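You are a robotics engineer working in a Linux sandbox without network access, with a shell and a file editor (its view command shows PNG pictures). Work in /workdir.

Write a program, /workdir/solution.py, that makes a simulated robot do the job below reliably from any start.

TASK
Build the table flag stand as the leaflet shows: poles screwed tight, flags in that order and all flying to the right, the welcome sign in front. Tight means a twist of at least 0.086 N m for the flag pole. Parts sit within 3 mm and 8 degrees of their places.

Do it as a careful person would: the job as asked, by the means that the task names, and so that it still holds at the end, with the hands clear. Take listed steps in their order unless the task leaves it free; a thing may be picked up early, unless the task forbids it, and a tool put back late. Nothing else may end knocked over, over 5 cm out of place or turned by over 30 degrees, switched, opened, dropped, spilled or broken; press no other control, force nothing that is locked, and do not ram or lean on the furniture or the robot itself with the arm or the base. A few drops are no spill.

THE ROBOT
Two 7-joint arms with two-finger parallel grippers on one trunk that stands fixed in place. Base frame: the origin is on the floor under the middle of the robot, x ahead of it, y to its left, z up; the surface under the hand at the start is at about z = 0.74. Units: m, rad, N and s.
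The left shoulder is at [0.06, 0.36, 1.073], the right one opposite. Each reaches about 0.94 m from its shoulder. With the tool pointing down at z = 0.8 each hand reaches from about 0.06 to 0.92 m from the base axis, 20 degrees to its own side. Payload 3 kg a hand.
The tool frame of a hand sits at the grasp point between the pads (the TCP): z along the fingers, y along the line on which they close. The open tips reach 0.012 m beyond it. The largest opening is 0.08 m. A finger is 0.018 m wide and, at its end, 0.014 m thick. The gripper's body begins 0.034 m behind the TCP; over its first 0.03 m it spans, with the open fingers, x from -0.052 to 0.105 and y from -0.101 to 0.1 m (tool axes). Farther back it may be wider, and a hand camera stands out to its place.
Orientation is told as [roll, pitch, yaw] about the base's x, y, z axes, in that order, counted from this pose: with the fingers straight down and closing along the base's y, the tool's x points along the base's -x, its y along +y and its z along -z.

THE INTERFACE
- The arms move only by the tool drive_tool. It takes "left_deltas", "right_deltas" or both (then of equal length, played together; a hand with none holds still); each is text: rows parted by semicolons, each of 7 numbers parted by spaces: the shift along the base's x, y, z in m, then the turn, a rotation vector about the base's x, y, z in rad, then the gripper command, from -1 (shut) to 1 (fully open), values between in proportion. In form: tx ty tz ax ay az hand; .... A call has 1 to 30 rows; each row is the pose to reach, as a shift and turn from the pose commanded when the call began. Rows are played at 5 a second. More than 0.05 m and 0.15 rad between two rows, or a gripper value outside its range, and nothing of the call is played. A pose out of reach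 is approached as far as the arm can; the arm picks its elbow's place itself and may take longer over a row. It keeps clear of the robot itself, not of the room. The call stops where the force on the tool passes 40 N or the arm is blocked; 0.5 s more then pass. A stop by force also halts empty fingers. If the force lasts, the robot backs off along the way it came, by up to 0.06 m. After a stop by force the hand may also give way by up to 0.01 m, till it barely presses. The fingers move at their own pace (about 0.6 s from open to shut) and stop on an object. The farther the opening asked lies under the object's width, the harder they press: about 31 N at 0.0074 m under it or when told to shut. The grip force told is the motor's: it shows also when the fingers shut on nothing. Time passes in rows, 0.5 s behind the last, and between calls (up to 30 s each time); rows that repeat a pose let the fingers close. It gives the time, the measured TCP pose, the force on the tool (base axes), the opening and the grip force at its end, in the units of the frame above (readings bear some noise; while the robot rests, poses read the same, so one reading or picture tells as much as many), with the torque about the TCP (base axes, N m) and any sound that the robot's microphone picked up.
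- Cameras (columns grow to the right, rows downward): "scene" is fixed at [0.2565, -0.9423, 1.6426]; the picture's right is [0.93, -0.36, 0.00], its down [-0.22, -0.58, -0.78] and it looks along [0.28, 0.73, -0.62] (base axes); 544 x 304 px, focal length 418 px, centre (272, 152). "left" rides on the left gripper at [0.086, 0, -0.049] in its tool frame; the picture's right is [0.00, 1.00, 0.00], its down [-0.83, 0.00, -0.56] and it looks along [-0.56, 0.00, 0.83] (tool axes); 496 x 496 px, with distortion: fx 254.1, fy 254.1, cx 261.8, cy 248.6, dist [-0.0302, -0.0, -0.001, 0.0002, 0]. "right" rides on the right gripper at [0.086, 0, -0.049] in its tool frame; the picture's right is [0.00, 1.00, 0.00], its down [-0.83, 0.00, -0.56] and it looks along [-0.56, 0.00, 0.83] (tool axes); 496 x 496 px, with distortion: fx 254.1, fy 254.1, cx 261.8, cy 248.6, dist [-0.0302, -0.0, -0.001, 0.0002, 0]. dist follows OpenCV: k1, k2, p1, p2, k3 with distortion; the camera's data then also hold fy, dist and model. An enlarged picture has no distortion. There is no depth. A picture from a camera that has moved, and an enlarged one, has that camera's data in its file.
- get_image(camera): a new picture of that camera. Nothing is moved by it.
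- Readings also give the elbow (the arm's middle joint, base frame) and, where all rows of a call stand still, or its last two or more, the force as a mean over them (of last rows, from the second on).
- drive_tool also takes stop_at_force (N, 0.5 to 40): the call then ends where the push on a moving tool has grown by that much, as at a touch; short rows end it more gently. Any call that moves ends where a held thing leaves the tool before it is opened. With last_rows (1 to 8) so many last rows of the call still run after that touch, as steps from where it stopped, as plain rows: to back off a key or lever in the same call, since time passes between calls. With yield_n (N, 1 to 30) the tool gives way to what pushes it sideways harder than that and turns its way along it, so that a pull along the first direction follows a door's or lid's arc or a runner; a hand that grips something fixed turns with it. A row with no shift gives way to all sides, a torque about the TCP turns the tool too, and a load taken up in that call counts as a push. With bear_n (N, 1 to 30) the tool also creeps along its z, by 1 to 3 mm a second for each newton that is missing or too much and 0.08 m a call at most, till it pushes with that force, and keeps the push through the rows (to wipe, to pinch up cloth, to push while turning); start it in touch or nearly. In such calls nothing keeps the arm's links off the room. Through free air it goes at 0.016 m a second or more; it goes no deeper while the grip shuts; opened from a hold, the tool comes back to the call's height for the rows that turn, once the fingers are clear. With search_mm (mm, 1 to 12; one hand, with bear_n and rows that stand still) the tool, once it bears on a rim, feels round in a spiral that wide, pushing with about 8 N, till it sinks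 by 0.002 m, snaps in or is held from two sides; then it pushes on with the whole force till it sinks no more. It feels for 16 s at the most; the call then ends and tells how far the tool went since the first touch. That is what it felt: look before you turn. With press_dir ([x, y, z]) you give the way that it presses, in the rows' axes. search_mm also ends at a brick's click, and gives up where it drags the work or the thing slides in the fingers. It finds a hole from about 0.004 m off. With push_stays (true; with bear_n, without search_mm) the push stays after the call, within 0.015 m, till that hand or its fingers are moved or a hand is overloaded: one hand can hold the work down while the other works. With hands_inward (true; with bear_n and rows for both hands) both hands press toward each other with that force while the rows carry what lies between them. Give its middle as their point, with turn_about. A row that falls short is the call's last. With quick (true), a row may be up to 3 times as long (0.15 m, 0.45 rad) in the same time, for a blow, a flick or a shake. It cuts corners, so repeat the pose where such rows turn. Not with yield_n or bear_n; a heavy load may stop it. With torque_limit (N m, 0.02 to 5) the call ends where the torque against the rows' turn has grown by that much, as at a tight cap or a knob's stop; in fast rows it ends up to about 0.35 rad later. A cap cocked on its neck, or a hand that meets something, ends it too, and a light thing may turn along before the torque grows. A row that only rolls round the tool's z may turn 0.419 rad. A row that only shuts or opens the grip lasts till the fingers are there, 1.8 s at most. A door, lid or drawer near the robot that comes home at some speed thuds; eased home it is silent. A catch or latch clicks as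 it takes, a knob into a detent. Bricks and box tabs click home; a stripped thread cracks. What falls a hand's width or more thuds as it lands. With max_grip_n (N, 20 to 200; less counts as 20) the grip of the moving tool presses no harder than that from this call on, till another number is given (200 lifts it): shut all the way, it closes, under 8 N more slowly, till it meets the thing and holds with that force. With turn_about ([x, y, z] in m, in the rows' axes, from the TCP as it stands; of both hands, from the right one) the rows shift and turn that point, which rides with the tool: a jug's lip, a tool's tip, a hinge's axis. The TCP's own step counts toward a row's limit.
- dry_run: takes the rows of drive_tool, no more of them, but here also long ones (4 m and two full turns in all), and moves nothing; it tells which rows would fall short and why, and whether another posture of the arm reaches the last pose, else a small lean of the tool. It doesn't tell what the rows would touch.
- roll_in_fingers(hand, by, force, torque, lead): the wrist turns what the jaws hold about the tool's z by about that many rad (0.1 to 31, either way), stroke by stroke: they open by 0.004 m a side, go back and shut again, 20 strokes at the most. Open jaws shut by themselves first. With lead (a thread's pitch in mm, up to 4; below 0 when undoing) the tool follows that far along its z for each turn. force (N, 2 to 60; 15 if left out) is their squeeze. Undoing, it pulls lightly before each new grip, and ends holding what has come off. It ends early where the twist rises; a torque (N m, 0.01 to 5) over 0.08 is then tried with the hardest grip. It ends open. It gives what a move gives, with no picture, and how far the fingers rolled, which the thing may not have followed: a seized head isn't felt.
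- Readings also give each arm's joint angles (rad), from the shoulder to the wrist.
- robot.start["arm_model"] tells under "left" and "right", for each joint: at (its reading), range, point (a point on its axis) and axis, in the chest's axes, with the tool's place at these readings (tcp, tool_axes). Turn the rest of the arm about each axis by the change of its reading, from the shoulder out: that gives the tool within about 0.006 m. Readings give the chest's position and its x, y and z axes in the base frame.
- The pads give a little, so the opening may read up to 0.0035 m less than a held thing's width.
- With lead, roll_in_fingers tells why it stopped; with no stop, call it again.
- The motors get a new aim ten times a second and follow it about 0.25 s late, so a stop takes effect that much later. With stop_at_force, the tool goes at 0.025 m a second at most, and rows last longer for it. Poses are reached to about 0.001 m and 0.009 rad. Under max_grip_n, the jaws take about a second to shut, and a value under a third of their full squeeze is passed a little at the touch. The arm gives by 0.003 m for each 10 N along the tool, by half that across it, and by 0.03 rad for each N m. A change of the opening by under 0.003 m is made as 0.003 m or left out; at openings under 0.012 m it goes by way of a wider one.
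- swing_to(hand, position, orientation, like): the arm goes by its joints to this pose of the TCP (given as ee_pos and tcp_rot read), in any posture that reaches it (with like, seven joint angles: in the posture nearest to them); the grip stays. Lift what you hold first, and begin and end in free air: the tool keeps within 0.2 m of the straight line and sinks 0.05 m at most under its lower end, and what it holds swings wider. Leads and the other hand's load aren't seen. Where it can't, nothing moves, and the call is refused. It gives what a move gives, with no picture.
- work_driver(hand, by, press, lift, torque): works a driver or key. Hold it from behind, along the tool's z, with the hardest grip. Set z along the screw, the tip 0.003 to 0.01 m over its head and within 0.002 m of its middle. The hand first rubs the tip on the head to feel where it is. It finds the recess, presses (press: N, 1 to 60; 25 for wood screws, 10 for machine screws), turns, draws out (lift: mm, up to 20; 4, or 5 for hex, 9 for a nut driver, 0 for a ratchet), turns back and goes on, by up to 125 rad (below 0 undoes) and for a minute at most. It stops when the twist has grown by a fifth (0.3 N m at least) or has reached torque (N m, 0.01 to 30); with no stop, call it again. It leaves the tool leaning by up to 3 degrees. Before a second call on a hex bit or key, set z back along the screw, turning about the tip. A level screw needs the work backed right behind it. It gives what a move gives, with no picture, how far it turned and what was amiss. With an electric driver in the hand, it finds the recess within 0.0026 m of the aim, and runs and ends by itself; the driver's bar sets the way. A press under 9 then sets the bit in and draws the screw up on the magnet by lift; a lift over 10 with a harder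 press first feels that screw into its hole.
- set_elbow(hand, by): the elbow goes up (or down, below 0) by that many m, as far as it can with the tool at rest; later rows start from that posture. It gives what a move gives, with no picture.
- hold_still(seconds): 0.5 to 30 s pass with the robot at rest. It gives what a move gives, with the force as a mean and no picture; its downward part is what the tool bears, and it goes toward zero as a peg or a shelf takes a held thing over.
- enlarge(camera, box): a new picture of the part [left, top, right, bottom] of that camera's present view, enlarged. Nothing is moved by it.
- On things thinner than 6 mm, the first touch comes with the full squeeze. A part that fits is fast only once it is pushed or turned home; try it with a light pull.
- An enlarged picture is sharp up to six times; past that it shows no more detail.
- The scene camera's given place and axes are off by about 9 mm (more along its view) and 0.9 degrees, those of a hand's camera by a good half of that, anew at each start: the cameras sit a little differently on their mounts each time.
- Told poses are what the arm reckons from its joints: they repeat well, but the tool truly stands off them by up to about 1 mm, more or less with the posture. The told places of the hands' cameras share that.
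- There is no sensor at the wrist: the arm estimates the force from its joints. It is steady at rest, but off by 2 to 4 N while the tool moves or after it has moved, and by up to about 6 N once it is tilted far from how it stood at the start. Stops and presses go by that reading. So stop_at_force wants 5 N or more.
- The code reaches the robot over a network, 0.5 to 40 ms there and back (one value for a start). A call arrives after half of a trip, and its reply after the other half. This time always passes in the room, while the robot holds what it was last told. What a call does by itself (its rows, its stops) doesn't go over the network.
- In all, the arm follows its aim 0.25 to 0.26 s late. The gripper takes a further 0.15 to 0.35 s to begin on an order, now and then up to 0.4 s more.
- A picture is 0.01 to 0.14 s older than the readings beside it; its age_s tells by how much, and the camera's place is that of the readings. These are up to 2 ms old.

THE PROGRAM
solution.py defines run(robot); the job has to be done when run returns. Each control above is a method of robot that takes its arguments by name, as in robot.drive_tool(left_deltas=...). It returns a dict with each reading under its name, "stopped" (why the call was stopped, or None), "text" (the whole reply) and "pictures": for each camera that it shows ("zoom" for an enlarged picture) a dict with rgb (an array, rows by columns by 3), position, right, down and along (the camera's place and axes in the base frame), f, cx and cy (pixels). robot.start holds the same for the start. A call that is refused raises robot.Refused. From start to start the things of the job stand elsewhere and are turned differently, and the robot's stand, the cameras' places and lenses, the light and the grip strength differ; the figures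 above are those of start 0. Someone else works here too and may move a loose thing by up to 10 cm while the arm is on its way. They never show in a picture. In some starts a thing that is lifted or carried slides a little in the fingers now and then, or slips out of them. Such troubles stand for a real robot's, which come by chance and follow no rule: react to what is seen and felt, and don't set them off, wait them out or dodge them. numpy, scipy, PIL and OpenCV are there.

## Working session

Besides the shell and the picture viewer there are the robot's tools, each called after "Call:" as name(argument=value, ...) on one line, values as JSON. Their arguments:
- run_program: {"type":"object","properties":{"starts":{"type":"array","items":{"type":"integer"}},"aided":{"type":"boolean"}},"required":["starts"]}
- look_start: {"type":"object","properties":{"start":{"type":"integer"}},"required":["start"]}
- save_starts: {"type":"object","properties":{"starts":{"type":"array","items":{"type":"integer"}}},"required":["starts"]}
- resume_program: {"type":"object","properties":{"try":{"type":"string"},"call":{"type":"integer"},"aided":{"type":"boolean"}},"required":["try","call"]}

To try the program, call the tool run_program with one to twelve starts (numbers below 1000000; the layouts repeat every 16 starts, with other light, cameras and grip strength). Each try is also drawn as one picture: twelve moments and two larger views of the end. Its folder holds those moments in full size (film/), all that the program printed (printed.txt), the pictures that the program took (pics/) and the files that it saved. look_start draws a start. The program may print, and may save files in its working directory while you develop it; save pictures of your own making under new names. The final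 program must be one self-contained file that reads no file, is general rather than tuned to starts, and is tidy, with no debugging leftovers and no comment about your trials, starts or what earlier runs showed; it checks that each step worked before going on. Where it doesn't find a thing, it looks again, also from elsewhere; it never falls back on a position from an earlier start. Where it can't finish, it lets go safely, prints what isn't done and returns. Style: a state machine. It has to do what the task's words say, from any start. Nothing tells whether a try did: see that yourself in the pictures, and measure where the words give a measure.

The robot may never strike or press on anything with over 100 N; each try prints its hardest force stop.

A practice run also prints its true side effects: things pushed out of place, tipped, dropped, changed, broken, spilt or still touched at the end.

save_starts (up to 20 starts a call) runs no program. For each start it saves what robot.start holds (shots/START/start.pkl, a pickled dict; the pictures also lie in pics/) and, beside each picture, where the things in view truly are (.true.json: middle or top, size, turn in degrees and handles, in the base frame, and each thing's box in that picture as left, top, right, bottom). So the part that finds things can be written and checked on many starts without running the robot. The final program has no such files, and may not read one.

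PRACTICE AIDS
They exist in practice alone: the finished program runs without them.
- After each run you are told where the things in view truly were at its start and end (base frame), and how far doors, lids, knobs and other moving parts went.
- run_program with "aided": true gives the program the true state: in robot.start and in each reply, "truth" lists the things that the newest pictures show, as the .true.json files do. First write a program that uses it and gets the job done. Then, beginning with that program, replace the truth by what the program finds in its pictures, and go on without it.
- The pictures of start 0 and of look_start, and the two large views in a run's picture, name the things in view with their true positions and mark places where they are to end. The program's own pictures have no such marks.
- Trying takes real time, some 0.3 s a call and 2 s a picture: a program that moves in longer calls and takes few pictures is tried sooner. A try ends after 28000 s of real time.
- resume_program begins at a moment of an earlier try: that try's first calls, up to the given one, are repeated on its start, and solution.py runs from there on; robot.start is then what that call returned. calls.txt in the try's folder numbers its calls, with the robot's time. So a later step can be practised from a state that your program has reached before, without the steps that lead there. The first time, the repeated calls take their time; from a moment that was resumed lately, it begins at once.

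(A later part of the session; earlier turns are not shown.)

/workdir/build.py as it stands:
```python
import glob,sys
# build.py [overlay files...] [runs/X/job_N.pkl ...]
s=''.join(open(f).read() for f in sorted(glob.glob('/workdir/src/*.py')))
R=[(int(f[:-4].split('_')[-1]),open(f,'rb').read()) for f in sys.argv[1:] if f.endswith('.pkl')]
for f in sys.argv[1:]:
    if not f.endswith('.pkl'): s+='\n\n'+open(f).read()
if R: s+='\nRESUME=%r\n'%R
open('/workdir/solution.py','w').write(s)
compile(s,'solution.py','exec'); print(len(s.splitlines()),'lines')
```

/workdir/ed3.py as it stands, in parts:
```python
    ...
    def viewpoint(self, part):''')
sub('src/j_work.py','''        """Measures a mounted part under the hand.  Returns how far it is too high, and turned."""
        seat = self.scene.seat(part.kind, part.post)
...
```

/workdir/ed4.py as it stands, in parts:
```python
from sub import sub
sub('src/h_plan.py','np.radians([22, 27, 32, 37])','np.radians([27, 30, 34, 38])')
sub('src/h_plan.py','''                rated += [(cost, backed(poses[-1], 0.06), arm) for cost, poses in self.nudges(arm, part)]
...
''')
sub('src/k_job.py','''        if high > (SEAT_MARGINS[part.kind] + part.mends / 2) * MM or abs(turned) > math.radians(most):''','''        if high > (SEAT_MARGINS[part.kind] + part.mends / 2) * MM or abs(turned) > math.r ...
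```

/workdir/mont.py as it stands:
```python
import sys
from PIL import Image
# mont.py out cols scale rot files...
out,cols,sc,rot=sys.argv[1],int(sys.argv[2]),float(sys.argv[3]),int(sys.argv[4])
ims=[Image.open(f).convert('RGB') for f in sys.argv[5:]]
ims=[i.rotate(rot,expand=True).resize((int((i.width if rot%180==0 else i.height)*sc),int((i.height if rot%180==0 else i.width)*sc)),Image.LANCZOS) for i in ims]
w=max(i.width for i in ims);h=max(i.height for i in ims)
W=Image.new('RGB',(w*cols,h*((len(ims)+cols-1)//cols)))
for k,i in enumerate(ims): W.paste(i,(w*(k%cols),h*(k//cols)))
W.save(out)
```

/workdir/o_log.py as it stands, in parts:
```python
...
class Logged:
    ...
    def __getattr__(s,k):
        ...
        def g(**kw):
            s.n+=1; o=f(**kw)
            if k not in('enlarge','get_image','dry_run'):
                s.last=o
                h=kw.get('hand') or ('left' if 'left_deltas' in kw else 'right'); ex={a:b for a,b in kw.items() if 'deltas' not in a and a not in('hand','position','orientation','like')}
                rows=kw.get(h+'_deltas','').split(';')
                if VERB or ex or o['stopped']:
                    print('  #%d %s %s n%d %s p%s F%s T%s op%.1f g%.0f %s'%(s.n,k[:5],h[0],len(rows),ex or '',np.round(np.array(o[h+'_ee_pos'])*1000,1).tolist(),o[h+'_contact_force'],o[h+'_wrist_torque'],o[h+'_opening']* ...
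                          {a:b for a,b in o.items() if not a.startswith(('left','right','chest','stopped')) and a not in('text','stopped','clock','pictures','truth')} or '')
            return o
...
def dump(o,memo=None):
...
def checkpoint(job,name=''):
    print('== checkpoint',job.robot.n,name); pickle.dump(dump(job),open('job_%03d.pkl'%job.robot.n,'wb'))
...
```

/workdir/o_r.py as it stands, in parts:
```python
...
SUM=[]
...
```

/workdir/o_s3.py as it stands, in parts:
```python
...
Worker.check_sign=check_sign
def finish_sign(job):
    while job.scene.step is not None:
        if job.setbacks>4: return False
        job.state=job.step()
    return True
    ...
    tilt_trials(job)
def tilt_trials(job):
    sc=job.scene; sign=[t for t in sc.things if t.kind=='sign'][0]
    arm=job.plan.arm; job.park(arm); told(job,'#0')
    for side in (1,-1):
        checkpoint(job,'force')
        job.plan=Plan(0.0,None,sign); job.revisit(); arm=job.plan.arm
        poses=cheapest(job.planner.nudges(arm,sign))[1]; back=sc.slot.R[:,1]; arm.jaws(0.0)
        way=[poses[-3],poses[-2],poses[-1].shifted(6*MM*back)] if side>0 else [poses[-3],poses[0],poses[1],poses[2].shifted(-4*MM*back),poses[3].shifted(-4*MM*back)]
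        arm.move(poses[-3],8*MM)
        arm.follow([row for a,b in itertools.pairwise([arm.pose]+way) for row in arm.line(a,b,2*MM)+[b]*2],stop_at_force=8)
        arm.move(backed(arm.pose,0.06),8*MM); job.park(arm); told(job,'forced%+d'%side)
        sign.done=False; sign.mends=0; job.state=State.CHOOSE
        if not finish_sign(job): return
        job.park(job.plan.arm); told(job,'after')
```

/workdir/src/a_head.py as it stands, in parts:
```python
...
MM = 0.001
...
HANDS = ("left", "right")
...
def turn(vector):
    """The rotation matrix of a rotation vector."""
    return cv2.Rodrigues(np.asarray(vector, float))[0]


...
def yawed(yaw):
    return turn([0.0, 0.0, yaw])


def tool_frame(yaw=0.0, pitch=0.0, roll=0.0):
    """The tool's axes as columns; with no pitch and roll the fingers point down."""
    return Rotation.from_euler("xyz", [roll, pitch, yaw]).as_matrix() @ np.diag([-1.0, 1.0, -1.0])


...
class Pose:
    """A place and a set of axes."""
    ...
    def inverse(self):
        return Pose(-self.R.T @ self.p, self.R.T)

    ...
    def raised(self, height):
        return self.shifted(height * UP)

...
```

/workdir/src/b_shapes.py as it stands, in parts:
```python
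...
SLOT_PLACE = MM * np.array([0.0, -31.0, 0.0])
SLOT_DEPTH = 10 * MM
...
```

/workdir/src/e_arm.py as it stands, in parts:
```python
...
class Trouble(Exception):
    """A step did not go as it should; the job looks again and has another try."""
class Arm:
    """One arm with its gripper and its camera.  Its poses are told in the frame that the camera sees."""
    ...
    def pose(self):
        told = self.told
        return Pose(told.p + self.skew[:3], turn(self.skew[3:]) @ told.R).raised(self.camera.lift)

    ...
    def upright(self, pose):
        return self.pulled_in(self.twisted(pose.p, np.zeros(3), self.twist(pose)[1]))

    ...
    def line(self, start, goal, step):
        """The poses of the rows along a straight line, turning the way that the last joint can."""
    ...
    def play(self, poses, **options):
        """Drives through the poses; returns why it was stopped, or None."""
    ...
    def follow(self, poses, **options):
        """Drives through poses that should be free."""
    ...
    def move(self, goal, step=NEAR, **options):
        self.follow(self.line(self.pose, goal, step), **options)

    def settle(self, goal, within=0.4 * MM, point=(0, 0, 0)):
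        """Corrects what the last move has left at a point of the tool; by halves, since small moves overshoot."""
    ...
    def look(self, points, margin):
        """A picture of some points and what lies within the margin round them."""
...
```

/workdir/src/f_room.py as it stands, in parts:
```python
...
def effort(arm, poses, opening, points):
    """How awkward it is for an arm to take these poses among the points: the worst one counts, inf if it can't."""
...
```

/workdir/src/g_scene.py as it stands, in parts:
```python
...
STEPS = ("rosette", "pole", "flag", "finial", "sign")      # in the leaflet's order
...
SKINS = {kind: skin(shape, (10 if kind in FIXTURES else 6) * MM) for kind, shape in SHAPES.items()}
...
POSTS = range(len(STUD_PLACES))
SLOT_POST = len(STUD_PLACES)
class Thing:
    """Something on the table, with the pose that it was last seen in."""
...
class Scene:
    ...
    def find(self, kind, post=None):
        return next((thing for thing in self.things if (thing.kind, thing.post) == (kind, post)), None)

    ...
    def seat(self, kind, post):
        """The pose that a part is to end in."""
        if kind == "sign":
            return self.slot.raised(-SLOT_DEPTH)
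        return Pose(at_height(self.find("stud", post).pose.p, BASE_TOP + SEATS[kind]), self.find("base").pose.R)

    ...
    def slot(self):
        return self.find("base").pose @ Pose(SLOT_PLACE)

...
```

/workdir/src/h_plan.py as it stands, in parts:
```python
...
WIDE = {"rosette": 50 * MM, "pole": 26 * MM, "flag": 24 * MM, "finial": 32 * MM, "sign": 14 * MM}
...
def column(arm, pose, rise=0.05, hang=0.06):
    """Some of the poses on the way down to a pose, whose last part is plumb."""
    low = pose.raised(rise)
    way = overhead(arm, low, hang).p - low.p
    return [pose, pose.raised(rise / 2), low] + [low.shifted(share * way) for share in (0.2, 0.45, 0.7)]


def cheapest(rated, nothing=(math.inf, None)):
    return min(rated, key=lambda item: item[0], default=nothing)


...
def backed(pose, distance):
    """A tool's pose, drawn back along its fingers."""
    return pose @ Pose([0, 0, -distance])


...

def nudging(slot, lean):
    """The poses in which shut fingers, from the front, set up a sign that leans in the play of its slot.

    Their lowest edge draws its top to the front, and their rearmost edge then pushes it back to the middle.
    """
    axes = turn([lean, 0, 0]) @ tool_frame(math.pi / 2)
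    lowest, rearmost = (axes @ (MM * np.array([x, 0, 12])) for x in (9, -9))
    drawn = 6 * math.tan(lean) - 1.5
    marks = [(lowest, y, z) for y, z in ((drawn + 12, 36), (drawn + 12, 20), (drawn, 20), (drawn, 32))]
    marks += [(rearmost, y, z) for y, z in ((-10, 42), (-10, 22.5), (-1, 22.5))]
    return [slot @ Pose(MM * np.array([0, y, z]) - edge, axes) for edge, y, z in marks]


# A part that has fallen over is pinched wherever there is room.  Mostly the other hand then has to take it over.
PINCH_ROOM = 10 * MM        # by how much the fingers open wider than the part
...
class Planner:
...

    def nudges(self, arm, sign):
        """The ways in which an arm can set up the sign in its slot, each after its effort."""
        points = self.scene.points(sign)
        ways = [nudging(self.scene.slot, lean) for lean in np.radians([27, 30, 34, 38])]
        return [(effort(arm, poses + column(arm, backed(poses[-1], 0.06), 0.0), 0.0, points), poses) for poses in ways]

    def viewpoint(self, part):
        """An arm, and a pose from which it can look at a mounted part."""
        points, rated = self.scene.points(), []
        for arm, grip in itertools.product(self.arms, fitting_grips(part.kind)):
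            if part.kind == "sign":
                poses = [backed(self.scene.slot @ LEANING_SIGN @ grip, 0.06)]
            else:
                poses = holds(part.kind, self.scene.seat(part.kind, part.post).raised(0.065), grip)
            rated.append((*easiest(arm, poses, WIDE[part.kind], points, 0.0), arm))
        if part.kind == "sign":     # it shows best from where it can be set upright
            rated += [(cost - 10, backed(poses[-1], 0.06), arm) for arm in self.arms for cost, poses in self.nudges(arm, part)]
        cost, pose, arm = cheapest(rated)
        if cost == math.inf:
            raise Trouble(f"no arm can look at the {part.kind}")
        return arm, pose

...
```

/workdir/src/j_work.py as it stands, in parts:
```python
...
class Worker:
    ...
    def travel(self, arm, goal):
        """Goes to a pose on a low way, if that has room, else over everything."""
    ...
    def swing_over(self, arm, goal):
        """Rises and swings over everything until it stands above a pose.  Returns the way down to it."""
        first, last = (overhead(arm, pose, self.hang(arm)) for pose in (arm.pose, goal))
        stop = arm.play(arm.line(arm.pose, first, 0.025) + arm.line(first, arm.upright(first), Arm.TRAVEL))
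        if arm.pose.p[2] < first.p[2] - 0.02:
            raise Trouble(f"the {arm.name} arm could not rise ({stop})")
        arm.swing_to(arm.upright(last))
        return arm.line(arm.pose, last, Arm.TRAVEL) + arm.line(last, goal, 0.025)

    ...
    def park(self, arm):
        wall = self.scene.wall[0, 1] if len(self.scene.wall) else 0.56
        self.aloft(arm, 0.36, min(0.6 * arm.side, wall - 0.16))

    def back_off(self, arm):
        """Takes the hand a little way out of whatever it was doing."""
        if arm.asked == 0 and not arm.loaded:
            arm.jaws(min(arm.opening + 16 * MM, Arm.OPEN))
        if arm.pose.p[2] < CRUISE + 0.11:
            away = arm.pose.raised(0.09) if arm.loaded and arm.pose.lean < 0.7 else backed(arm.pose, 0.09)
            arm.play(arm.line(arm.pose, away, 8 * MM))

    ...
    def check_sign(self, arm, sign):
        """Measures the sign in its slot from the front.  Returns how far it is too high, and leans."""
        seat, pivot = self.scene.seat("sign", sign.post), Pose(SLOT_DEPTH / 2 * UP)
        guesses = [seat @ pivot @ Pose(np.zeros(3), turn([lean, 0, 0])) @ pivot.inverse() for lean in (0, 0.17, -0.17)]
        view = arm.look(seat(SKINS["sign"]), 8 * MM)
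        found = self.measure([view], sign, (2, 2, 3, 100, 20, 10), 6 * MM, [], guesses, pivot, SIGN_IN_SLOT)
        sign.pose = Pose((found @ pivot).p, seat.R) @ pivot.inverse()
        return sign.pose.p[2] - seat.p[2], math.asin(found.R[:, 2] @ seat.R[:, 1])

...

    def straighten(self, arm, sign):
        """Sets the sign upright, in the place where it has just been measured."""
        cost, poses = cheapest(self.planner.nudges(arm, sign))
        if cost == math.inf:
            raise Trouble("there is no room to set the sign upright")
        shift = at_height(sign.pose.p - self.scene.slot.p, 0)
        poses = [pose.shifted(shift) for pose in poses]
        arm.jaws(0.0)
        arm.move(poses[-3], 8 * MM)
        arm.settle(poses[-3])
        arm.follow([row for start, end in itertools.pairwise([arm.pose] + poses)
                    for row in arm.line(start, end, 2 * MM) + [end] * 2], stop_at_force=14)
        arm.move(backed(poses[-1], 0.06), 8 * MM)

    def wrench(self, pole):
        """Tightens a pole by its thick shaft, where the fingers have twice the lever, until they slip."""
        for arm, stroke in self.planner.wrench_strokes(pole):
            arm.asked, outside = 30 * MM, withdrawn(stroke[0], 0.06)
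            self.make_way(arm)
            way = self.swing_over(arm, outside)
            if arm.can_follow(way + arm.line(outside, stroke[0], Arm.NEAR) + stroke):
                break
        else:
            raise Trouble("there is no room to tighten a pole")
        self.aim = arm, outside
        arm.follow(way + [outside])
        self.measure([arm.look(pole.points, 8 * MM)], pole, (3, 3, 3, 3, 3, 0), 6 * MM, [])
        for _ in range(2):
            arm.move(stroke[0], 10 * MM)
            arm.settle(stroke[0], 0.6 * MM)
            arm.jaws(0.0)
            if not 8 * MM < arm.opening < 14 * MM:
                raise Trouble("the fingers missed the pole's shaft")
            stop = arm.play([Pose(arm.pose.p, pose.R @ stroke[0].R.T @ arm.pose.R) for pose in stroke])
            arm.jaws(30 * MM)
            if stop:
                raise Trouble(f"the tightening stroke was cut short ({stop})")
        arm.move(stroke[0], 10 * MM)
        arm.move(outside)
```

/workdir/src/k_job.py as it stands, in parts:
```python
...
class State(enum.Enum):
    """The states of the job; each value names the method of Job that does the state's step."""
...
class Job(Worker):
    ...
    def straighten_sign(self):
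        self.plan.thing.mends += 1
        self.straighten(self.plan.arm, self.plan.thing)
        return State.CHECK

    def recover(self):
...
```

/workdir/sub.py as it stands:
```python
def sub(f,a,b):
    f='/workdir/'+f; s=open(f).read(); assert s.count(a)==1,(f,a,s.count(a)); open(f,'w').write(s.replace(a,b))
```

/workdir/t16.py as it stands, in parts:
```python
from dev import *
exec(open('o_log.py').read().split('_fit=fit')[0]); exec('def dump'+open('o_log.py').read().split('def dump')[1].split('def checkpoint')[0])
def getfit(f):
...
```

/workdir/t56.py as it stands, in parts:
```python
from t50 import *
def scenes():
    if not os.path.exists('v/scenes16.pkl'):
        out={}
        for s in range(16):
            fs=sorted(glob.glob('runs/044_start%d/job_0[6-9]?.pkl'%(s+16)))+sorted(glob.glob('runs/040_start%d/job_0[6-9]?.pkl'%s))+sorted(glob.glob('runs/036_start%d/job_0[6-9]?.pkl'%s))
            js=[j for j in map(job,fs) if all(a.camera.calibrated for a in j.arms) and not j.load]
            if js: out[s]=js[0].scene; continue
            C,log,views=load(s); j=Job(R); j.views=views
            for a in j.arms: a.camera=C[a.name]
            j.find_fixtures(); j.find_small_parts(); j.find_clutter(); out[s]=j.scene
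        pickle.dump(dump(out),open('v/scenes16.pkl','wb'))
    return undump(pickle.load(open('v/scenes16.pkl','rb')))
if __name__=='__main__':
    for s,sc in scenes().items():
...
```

```bash
cd /workdir && cat src/e_arm.py | sed -n 1,62p; sed -n 92,222p src/e_arm.py
```

```text
# ------------------------------------------------------------------ the arms

UPPER_ARM, FOREARM, HAND_LENGTH = 0.327, 0.393, 0.207


class Trouble(Exception):
    """A step did not go as it should; the job looks again and has another try."""


class Arm:
    """One arm with its gripper and its camera.  Its poses are told in the frame that the camera sees."""

    TRAVEL, NEAR, GENTLE, CREEP = 40 * MM, 15 * MM, 4 * MM, 1 * MM      # lengths of a row
    OPEN = 0.08

    def __init__(self, robot, name):
        self.robot, self.name = robot, name
        self.side = 1 if name == "left" else -1
        self.shoulder = np.array([0.06, 0.36 * self.side, 1.073])
        self.camera = Camera()
        self.skew = np.zeros(6)     # from the told pose of the tool to the one that its camera is told at
        self.asked = self.OPEN      # the opening last asked for
        self.loaded = False         # whether a part should be in the fingers
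        self.shunned = []           # poses at which something has gone wrong
        self.reply = robot.start

    def reading(self, key):
        return np.array(self.reply[f"{self.name}_{key}"], float)

    @property
    def told(self):
        roll, pitch, yaw = self.reading("tcp_rot")
        return Pose(self.reading("ee_pos"), tool_frame(yaw, pitch, roll))

    @property
    def pose(self):
        told = self.told
        return Pose(told.p + self.skew[:3], turn(self.skew[3:]) @ told.R).raised(self.camera.lift)

    @property
    def opening(self):
        return float(self.reading("opening"))

    def holds(self):
        return self.asked == 0 and self.opening > 0.15 * MM

    # -------- reach

    def azimuth(self, point):
        return math.atan2(point[1] - self.shoulder[1], point[0] - self.shoulder[0])

    def twist(self, pose):
        """A pose's tilt (a rotation vector) and how far its last joint is from the middle of its range."""
        axis = np.cross(-UP, pose.R[:, 2])
        tilt = axis / (np.linalg.norm(axis) + 1e-12) * math.acos(np.clip(-pose.R[2, 2], -1, 1))
        yaw = Pose(pose.p, turn(-tilt) @ pose.R).yaw
        return tilt, wrap(yaw - self.azimuth(pose.p) + self.side * math.pi / 4)

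    def twisted(self, point, tilt, twist):
        return Pose(point, turn(tilt) @ tool_frame(twist + self.azimuth(point) - self.side * math.pi / 4))

    def joints(self, pose):
        """The joint angles that give an upright pose, with the elbow as high as it can be."""
        wrist, forearm, elbow = self.posture(pose)
        heading = self.azimuth(wrist)
        ahead = yawed(heading)[:, 0]
        lean = math.atan2((elbow - self.shoulder) @ ahead, elbow[2] - self.shoulder[2]) - 0.255
        slope = math.atan2(forearm[2], -forearm @ ahead)
        return [-self.side * heading, lean, 0.0, math.pi / 2 + slope - lean, 0.0, math.pi / 2 - slope,
                self.side * self.twist(pose)[1] - math.pi / 4]

    def slack(self, pose):
        """How much farther the arm could stretch at this pose."""
        return 0.712 - np.linalg.norm(self.wrist(pose) - self.shoulder)

    def pulled_in(self, pose):
        """The pose, moved level toward the shoulder as far as it takes to reach it with ease."""
        inward = unit(at_height(self.shoulder - pose.p, 0))
        for _ in range(60):
            if self.slack(pose) > 4 * MM:
                break
            pose = pose.shifted(5 * MM * inward)
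        return pose

    def upright(self, pose):
        return self.pulled_in(self.twisted(pose.p, np.zeros(3), self.twist(pose)[1]))

    # -------- moving

    def call(self, control, **arguments):
        """Uses one of the robot's controls; returns why it was stopped, or None."""
        self.reply = control(**arguments)
        signs = {"leant on": "it touched something", "out of reach": "it fell short"}
        stop = self.reply["stopped"] or next((why for sign, why in signs.items() if sign in self.reply["text"]), None)
        if self.loaded and (not self.holds() or "left the tool" in (stop or "")):
            raise Trouble(f"the part has slipped out of the {self.name} hand")
        return stop

    def line(self, start, goal, step):
        """The poses of the rows along a straight line, turning the way that the last joint can."""
        (tilt, twist), (last_tilt, last_twist) = self.twist(start), self.twist(goal)
        first_yaw, last_yaw = twist + self.azimuth(start.p), last_twist + self.azimuth(goal.p)
        angle = abs(last_yaw - first_yaw) + np.linalg.norm(last_tilt - tilt)
        count = max(1, math.ceil(np.linalg.norm(goal.p - start.p) / step - 1e-6), math.ceil(angle / 0.13))
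        poses = []
        for share in np.arange(1, count + 1) / count:
            point = start.p + share * (goal.p - start.p)
            poses.append(self.twisted(point, tilt + share * (last_tilt - tilt),
                                      first_yaw + share * (last_yaw - first_yaw) - self.azimuth(point)))
        return poses

    def rows(self, start, poses):
        grip = 2 * self.asked / self.OPEN - 1
        return "; ".join(" ".join(f"{value:.6f}" for value in (*(pose.p - start.p), *turn_of(pose.R @ start.R.T), grip))
                         for pose in poses)

    def play(self, poses, **options):
        """Drives through the poses; returns why it was stopped, or None."""
        start = self.pose
        for first in range(0, len(poses), 22):
            batch = poses[first:first + 22]
            stop = self.call(self.robot.drive_tool, **{f"{self.name}_deltas": self.rows(start, batch)}, **options)
            if stop:
                return stop
            start = batch[-1]
        return None

    def follow(self, poses, **options):
        """Drives through poses that should be free."""
        goal = poses[-1]
        stop = self.play(poses + [goal], **options)
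        if not stop and 2.5 * MM < np.linalg.norm(self.pose.p - goal.p) < 25 * MM:
            stop = self.play(self.line(self.pose, goal, self.NEAR) + [goal], **options)
        if stop or np.linalg.norm(self.pose.p - goal.p) > 5 * MM:
            raise Trouble(f"the {self.name} arm did not arrive ({stop or 'it fell short'})")

    def move(self, goal, step=NEAR, **options):
        self.follow(self.line(self.pose, goal, step), **options)

    def settle(self, goal, within=0.4 * MM, point=(0, 0, 0)):
        """Corrects what the last move has left at a point of the tool; by halves, since small moves overshoot."""
        for _ in range(4):
            pose = self.pose
            angle = turn_of(goal.R @ pose.R.T)
            if np.linalg.norm((goal(point) - pose(point)) * (1, 1, 0.5)) < within and np.linalg.norm(angle) < 0.008:
                return
            self.move(Pose(pose.p + 0.6 * (goal.p - pose.p), turn(0.6 * angle) @ pose.R))

    def feel(self, shift, step=CREEP, force=7):
        """Goes straight on until the tool touches something; returns whether it did."""
        start = self.pose
        stop = self.play(self.line(start, start.shifted(shift), step), stop_at_force=force)
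        if stop and "force on the tool" not in stop:
            raise Trouble(f"the {self.name} arm was held up ({stop})")
        return stop is not None

    def jaws(self, opening):
        self.asked = opening
        return self.play([self.pose] * 5)

    def swing_to(self, goal):
        """Goes by the joints to an upright pose in free air.  This also undoes the drift of the elbow."""
        stop = self.call(self.robot.swing_to, hand=self.name, position=goal.p.tolist(),
                         orientation=[0.0, 0.0, goal.yaw], like=self.joints(goal))
        if stop:
            raise Trouble(f"the {self.name} arm did not arrive ({stop})")

    def can_follow(self, poses):
        """Asks the robot whether it could drive along these poses."""
        spots = poses[::-math.ceil(len(poses) / 30)][::-1]
        answer = self.robot.dry_run(**{f"{self.name}_deltas": self.rows(self.pose, spots)})
        return not answer.get(f"{self.name} hand would fall short")

    # -------- looking

    def picture(self, box):
        picture = self.robot.enlarge(camera=self.name, box=[round(edge) for edge in box])["pictures"]["zoom"]
        view = View(picture, self.camera, self.opening)
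        tool, told = view.told @ MOUNT.inverse(), self.told
        self.skew = np.r_[tool.p - told.p, turn_of(tool.R @ told.R.T)]
        return view

    def look(self, points, margin):
        """A picture of some points and what lies within the margin round them."""
        seen = (self.pose @ MOUNT).nudged(self.camera.mend).inverse()(np.atleast_2d(points))
        depth = np.maximum(seen[:, 2:], 0.02)
        pixels, rim = 254 * seen[:, :2] / depth + (262, 249), 254 * margin / depth
        low, high = (pixels - rim).min(0), (pixels + rim).max(0)
        half = np.clip((high - low).max() / 2, 42, 247)
        middle = np.clip((low + high) / 2, half, 495 - half)
        return self.picture([*(middle - half), *(middle + half)])
```

```bash
cd /workdir && python mont.py pics/m1.png 4 0.8 0 runs/058_start4/fit_177_1[234].jpg runs/058_start4/fit_189_15.jpg runs/058_start4/fit_201_18.jpg runs/058_start5/fit_166_12.jpg runs/058_start10/fit_217_17.jpg runs/058_start14/fit_170_12.jpg; grep -hE "fit_(177|189|201)|see|#1[789]" runs/058_start4/printed.txt | cut -c1-150; grep -hE "fit_(217)" runs/058_start10/printed.txt;  grep -hE "fit_(170)" runs/058_start14/printed.txt
```

```text
  #170 drive l n6 {'stop_at_force': 8} p[454.7, 65.8, 793.9] F[-2.3, -2.7, 0.5] T[0.1, -0.06, 0.21] op2.3 g37  
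  #173 drive l n22 {'stop_at_force': 15} p[471.1, 65.3, 809.3] F[-3.3, -3.1, 1.2] T[0.23, 0.02, 0.33] op14.2 g0  
  #174 drive l n5 {'stop_at_force': 15} p[471.0, 65.1, 808.5] F[-3.1, -3.4, 1.6] T[0.24, 0.05, 0.37] op14.2 g0  
  fit_177_12 q0.98 d[-0.36  0.42 -1.13] r[-158.    3.    1.]
  fit_177_13 q0.88 d[-0.35  3.49  1.53] r[-63.   4.   1.]
  fit_177_14 q0.95 d[-0.36  0.43 -0.84] r[-19.   3.   1.]
see l h-1.2 lean 9.0 y1.2
  #184 drive l n22 {'stop_at_force': 14} p[494.3, 64.0, 820.4] F[-1.8, -1.2, 0.7] T[-0.03, -0.03, -0.02] op0.0 g27  
  #185 drive l n22 {'stop_at_force': 14} p[482.7, 63.9, 810.5] F[-1.4, -1.6, -1.5] T[0.16, -0.17, 0.05] op0.0 g27  
  #186 drive l n22 {'stop_at_force': 14} p[455.6, 66.2, 816.4] F[-1.4, -1.1, 1.2] T[0.03, 0.01, 0.1] op0.0 g27  
  #187 drive l n19 {'stop_at_force': 14} p[464.6, 65.7, 799.4] F[-1.5, -3.1, -0.6] T[0.16, -0.18, 0.13] op0.0 g27  
  fit_189_15 q0.96 d[-0.55  0.45 -1.29] r[-152.    3.    0.]
  fit_189_16 q0.88 d[-0.55  3.5   1.35] r[-58.   4.  -1.]
  fit_189_17 q0.94 d[-0.55  0.45 -0.99] r[-15.   3.   1.]
see l h-1.3 lean 8.7 y1.2
  #196 drive l n22 {'stop_at_force': 14} p[494.1, 63.3, 820.6] F[-2.6, -2.5, 0.7] T[0.08, -0.17, -0.1] op0.0 g27  
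  #197 drive l n22 {'stop_at_force': 14} p[482.7, 64.4, 812.7] F[-1.1, -2.4, -0.6] T[0.05, -0.15, 0.08] op0.0 g27  
  #198 drive l n22 {'stop_at_force': 14} p[455.3, 66.4, 814.3] F[-2.4, -2.2, 0.6] T[0.05, -0.13, 0.1] op0.0 g27  
  #199 drive l n18 {'stop_at_force': 14} p[464.0, 65.9, 799.0] F[-1.8, -1.9, 0.0] T[0.07, -0.17, 0.04] op0.0 g27  
  fit_201_18 q0.97 d[-0.47  0.4  -0.92] r[-87.   3.  -0.]
  fit_201_19 q0.88 d[-0.48  3.22  1.59] r[-28.   3.  -1.]
  fit_201_20 q0.95 d[-0.47  0.47 -0.7 ] r[54.  3. -0.]
see l h-0.9 lean 5.0 y0.8
SUM 203 17 w368 see l h-1.2 lean 9.0 y1.2; see l h-1.3 lean 8.7 y1.2; see l h-0.9 lean 5.0 y0.8; CRASH    ~~~~^^^^^
  fit_217_17 q1.00 d[-0.21  1.01 -0.85] r[-89.   2.   4.]
  fit_217_18 q1.00 d[-0.22  0.53 -1.1 ] r[-238.    3.    4.]
  fit_217_19 q1.00 d[-0.21  1.33 -0.61] r[54.  2.  4.]
  fit_170_12 q0.85 d[ 3.68 -1.26  0.54] r[-64.  -2.   1.]
  fit_170_13 q0.82 d[ 2.9   3.32 -1.93] r[24. -2.  2.]
  fit_170_14 q0.83 d[ 3.33 -0.85  0.23] r[49. -2.  1.]
```

View /workdir/pics/m1.png

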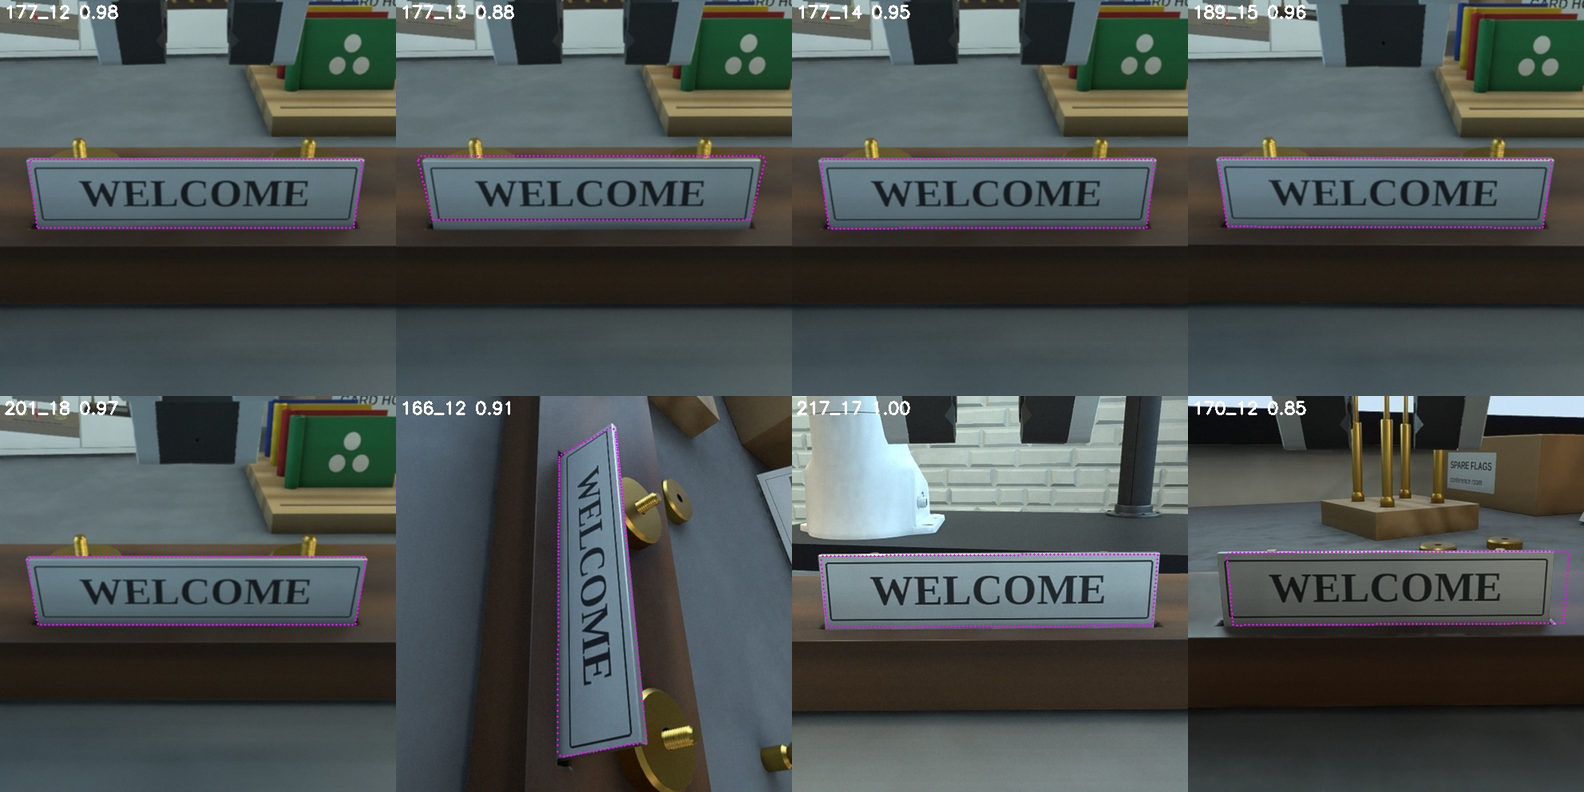

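```bash
cd /workdir && cat > ed5.py <<'EOF'
from sub import sub
import re
s=open('src/h_plan.py').read()
a=s.index('def nudging('); b=s.index('# A part that has fallen over is pinched wherever')
s=s[:a]+'''def nudging(slot, lean, backward):
    """The poses in which shut fingers, leaning to the front, set up a sign that has tipped in the play of its slot.

    They reach behind one that has tipped backward and draw its top to the middle; else their rear edge pushes it there.
    """
    axes, drawn = turn([lean, 0, 0]) @ tool_frame(math.pi / 2), 6 * math.tan(lean) + 1
    edge = axes @ (MM * np.array([9 if backward else -9, 0, 12]))
    marks = ((drawn + 9, 31), (drawn + 9, 20), (drawn, 20), (drawn + 1, 31)) if backward else ((-12, 22.5), (-1, 22.5), (-5, 22.5))
    return [slot @ Pose(MM * np.array([0, y, z]) - edge, axes) for y, z in marks]


'''+s[b:]
a=s.index('    def nudges('); b=s.index('    def viewpoint(')
s=s[:a]+'''    def nudge(self, sign, backward):
        """An arm, and the poses in which it can set up the sign that has tipped in its slot."""
        points, rated = self.scene.points(sign), []
        for arm, lean in itertools.product(self.arms, np.radians(np.arange(16, 41, 3))):
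            poses = nudging(sign.pose.raised(SLOT_DEPTH), lean, backward)
            rated.append((effort(arm, poses + column(arm, backed(poses[0], 0.05), 0.0), 0.0, points), arm, poses))
        cost, arm, poses = cheapest(rated)
        if cost == math.inf:
            raise Trouble("there is no room to set the sign upright")
        return arm, poses

'''+s[b:]
a=s.index('        if part.kind == "sign":     # it shows best'); b=s.index('        cost, pose, arm = cheapest(rated)',a)
s=s[:a]+s[b:]
open('src/h_plan.py','w').write(s)
s=open('src/j_work.py').read()
a=s.index('    def straighten('); b=s.index('    def wrench(')
s=s[:a]+'''    def straighten(self, sign, backward):
        """Sets the sign upright; each further attempt goes a little farther against the way that it has tipped."""
        if sign.mends:
            sign.pose = sign.pose @ Pose([0, -1.2 * MM if backward else 1.2 * MM, 0])
        sign.mends += 1
        arm, poses = self.planner.nudge(sign, backward)
        arm.asked = 0.0
        self.travel(arm, backed(poses[0], 0.05))
        arm.move(poses[0], 8 * MM)
        arm.settle(poses[0])
        arm.follow([row for start, end in itertools.pairwise(poses) for row in arm.line(start, end, 1.5 * MM) + [end] * 3], stop_at_force=14)
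        arm.move(backed(arm.pose, 0.05), 8 * MM)

'''+s[b:]
open('src/j_work.py','w').write(s)
sub('src/j_work.py','''        sign.pose = Pose((found @ pivot).p, seat.R) @ pivot.inverse()
        return sign.pose.p[2] - seat.p[2], math''','''        return (found @ pivot).p[2] - (seat @ pivot).p[2], math''')
sub('src/j_work.py','''        if arm.pose.p[2] < first.p[2] - 0.02:
            raise''','''        if arm.pose.p[2] < first.p[2] - 0.02:       # a leaning wrist can meet the other arm; so it turns upright as it rises
            way = arm.line(arm.pose, arm.upright(first), 0.025)
            if arm is not self.holder and effort(arm, way, arm.asked, self.scene.points()) < math.inf:
                stop = arm.play(way)
        if arm.pose.p[2] < first.p[2] - 0.02:
            raise''')
EOF
python ed5.py && python build.py && grep -n "def seat" -A8 src/g_scene.py; grep -n "def slot" -A5 src/g_scene.py; grep -n "^SEATS" -A3 src/*.py; cat > t82.py <<'EOF'
from t56 import *
from t54 import why
arms=[Arm(R,h) for h in HANDS]
for s,sc in scenes().items():
    sign=sc.find('sign'); sc.things=[t for t in sc.things if t.kind not in STEPS]+[sign]+[Thing(k,sc.seat(k,p),None,p) for k in STEPS[:4] for p in POSTS]
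    sign.post=SLOT_POST; sign.pose=sc.seat('sign',SLOT_POST); P=Planner(sc,arms); pts=sc.points(sign)
    def c(a,l,b):
        p=nudging(sc.slot,l,b); e=effort(a,p+column(a,backed(p[0],0.05),0.0),0.0,pts); return '%.1f'%e if e<99 else ' - '
    print('%2d'%s,[' '.join(c(a,l,b) for l in np.radians(np.arange(16,41,3))) for b in (1,0) for a in arms])
EOF
python t82.py
```

```text
2788 lines
143:    def seat(self, kind, post):
144-        """The pose that a part is to end in."""
145-        if kind == "sign":
146-            return self.slot.raised(-SLOT_DEPTH)
147-        return Pose(at_height(self.find("stud", post).pose.p, BASE_TOP + SEATS[kind]), self.find("base").pose.R)
148-
149-    def floor(self, point):
150-        """The height of the table or the fixture that is under a point."""
151-        return max([TABLE] + [fixture.top for fixture in self.loose(*FIXTURES) if fixture.covers(point)])
159:    def slot(self):
160-        return self.find("base").pose @ Pose(SLOT_PLACE)
161-
162-    def points(self, *left_out):
163-        return np.concatenate([self.clutter, self.wall] + [thing.points for thing in self.things if thing not in left_out])
164-
src/g_scene.py:14:SEATS = {"stud": 0.0, "rosette": 0.0, "pole": ROSETTE_HEIGHT, "flag": ROSETTE_HEIGHT + SHOULDER_HEIGHT,
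src/g_scene.py-15-         "finial": ROSETTE_HEIGHT + POLE_LENGTH - FINIAL_DEPTH}
src/g_scene.py-16-ENTRIES = {"rosette": STUD_HEIGHT, "pole": STUD_HEIGHT, "flag": ROSETTE_HEIGHT + POLE_LENGTH,
src/g_scene.py-17-           "finial": ROSETTE_HEIGHT + POLE_LENGTH}
 0 [' -   -   -  2.9 2.4 2.0 1.8  -   - ', ' -   -   -  2.9 2.4 2.0 1.8 1.7  - ', '1.2 1.1 1.2 1.5 1.7 1.7  -   -   - ', '1.2 1.1 1.2 1.5 1.7 1.8 1.8  -   - ']
 1 [' -   -   -  2.8 2.3 2.0 1.8  -   - ', ' -   -   -  2.9 2.4 2.0 1.8 1.6 1.5', '1.1 1.0 0.9 0.9 0.9 1.0  -   -   - ', '1.2 1.1 1.0 1.0 1.0 1.0 1.1 1.4  - ']
 2 [' -   -   -  2.9 2.4 2.0  -   -   - ', ' -   -   -  2.9 2.4 2.0 1.8  -   - ', '1.2 1.1 1.0 1.0 1.0  -   -   -   - ', '1.2 1.1 1.0 1.0 1.0 1.0  -   -   - ']
 3 [' -   -   -  2.9 2.4 2.0  -   -   - ', ' -   -   -  2.9 2.4 2.0 1.8  -   - ', '1.2 1.1 1.0 1.0 1.0 1.0  -   -   - ', '1.2 1.1 1.0 1.0 1.0 1.0  -   -   - ']
 4 [' -   -   -  2.9 2.4  -   -   -   - ', ' -   -   -  3.0 2.4  -   -   -   - ', '1.2 1.1 1.0 1.0  -   -   -   -   - ', '1.3 1.1 1.1 1.0  -   -   -   -   - ']
 5 [' -   -   -  2.8 2.4 2.2  -   -   - ', ' -   -   -  3.0 2.4 2.1  -   -   - ', '1.1 1.0  -   -   -   -   -   -   - ', '1.3 1.1 1.1 1.0 1.0  -   -   -   - ']
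 6 [' -   -   -  2.8 2.3 2.0 1.8 1.7 1.6', ' -   -   -  2.9 2.4 2.0 1.8 1.6 1.5', '1.1 1.0 0.9 0.9 0.9 1.0  -   -   - ', '1.2 1.1 1.0 1.0 1.0 1.0 1.1 1.4  - ']
 7 [' -   -   -  2.8 2.3 2.0 1.8 1.7 1.6', ' -   -   -  2.9 2.4 2.0 1.8 1.6 1.5', '1.1 1.0 0.9 0.9 0.9 1.0  -   -   - ', '1.2 1.1 1.0 1.0 1.0 1.0 1.1 1.4 1.8']
 8 [' -   -   -  2.9 2.4 2.0  -   -   - ', ' -   -   -  2.9 2.4 2.0 1.8  -   - ', '1.2 1.0 1.0 1.0 1.0  -   -   -   - ', '1.2 1.1 1.0 1.0 1.0 1.0  -   -   - ']
 9 [' -   -   -  2.9 2.3 2.0 1.8 1.6  - ', ' -   -   -  2.9 2.3 2.0 1.7 1.6 1.5', '1.2 1.0 1.0 0.9 0.9 1.0 1.2  -   - ', '1.2 1.1 1.0 0.9 0.9 1.0 1.1 1.4 1.8']
10 [' -   -   -   -  2.8 2.2 1.9 1.7 1.6', ' -   -   -   -   -  2.7 2.3 1.9 1.7', ' -   -  2.2 2.0 1.8 1.6 1.5 1.4 1.6', ' -   -   -  2.7 2.2 1.8 1.5 1.4 1.7']
11 [' -   -   -  2.9 2.4 2.0  -   -   - ', ' -   -   -  2.9 2.4 2.0 1.8  -   - ', '1.2 1.1 1.0 1.0 1.0  -   -   -   - ', '1.2 1.1 1.0 1.0 1.0 1.0  -   -   - ']
12 [' -   -   -   -  2.6 2.2 1.9 1.7 1.5', ' -   -   -  2.8 2.5 2.2 1.9 1.7 1.6', ' -   -  2.4 2.0 1.7 1.5 1.4 1.4 1.7', ' -   -   -  2.5 2.1 1.8 1.6 1.5 1.8']
13 [' -   -   -  2.8 2.2 1.9 1.8 1.7 1.6', ' -   -   -  3.1 2.5 2.1 1.8 1.7 1.6', '1.1 1.0 0.9 0.9 0.9 1.0 1.3 1.4 1.8', '1.4 1.2 1.1 1.0 1.0 1.0 1.2 1.4 1.8']
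14 [' -   -   -   -   -   -   -   -   - ', ' -   -   -  2.7 2.2 1.8 1.6 1.5 1.7', ' -   -   -   -   -   -   -   -   - ', '1.1 0.9 0.8 0.8 0.8 0.9 1.1 1.3 1.6']
15 [' -   -   -  2.9 2.4 2.0 1.8  -   - ', ' -   -   -  2.9 2.4 2.0  -   -   - ', '1.2 1.1 1.0 1.0 1.0 1.0  -   -   - ', '1.2 1.1 1.0 1.0 1.0  -   -   -   - ']
```

```bash
cd /workdir && python - <<'EOF'
from sub import sub
sub('o_log.py','''s.n+=1; o=f(**kw)
''','''s.n+=1; o=f(**kw); s.tr=o.get('truth') or []
''')
s=open('o_s3.py').read()
a=s.index('def finish_sign'); b=s.index('def tilt_trials')
s='''Worker.check_sign=lambda s,arm,part:(0.0,0.0)
'''+s[a:b]+'''def true_tilt(job):
    T=list(job.robot.tr); b=[t for t in T if 'base' in t['name']]; s=[t for t in T if 'sign' in t['name']]
    if b and s:
        b,s=b[0],s[0]; d=yawed(math.radians(b['yaw'])).T@(np.array(s['centre'])-b['centre'])*1000-SLOT_PLACE*1000
        return s['tilt'],round(d[0],1),round(d[1],1),s['centre'][2]
def record(job,sign,tag):
    sc=job.scene; seat=sc.seat('sign',SLOT_POST); out={}; tr=None
    arm,pose=job.planner.viewpoint(sign); arm.asked=WIDE['sign']; goals=[('side',pose)]
    for name,yaws in (('face',(0,0.4,-0.4,0.8,-0.8)),('edge',(1.4,-1.4))):
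        ok=[p for p in (sc.slot@Pose([0,-0.05,0.27],tool_frame(math.pi/2+y)) for y in yaws) if effort(arm,[p],arm.asked,sc.points())<math.inf]
        if ok: goals.append((name,ok[0]))
    for name,pose in goals:
        try:
            job.travel(arm,pose); out[name]=arm.look(seat(SKINS['sign']),8*MM); tr=true_tilt(job) or tr
        except Trouble as e: SUM.append('%s %s'%(name,e))
    pickle.dump(dump((out,seat,tr,sc)),open('tilt_%03d.pkl'%job.robot.n,'wb'))
    SUM.append('%s %s'%(tag,tr)); print(SUM[-1]); return tr
def tilt_trials(job):
    sc=job.scene; sign=[t for t in sc.things if t.kind=='sign'][0]
    tr=record(job,sign,'first')
    for side in (1,-1,1,-1):
        checkpoint(job,'force'); seat=sc.seat('sign',SLOT_POST)
        sign.pose=seat@Pose([0,side*4.5*MM,0]); sign.mends=0
        try: job.straighten(sign,side<0)
        except Trouble as e: SUM.append(str(e)[:60]); job.back_off(job.aim[0])
        sign.pose=seat; sign.mends=0; tr=record(job,sign,'F%+d'%side)
        while tr and tr[0]>6 and sign.mends<3:
            job.straighten(sign,tr[2]>0); tr=record(job,sign,'n'+job.aim[0].name[0])
    for a in job.arms: job.park(a)
'''
open('o_s3.py','w').write(s)
sub('src/k_job.py','''        self.plan.thing.mends += 1
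        self.straighten(self.plan.arm, self.plan.thing)
        return State.CHECK
''','''        self.straighten(self.plan.thing, self.plan.thing.pose.R[1, 2] > 0)
        return State.REVISIT
''')
EOF
python build.py o_log.py o_r.py o_s3.py
```

```text
2970 lines
```

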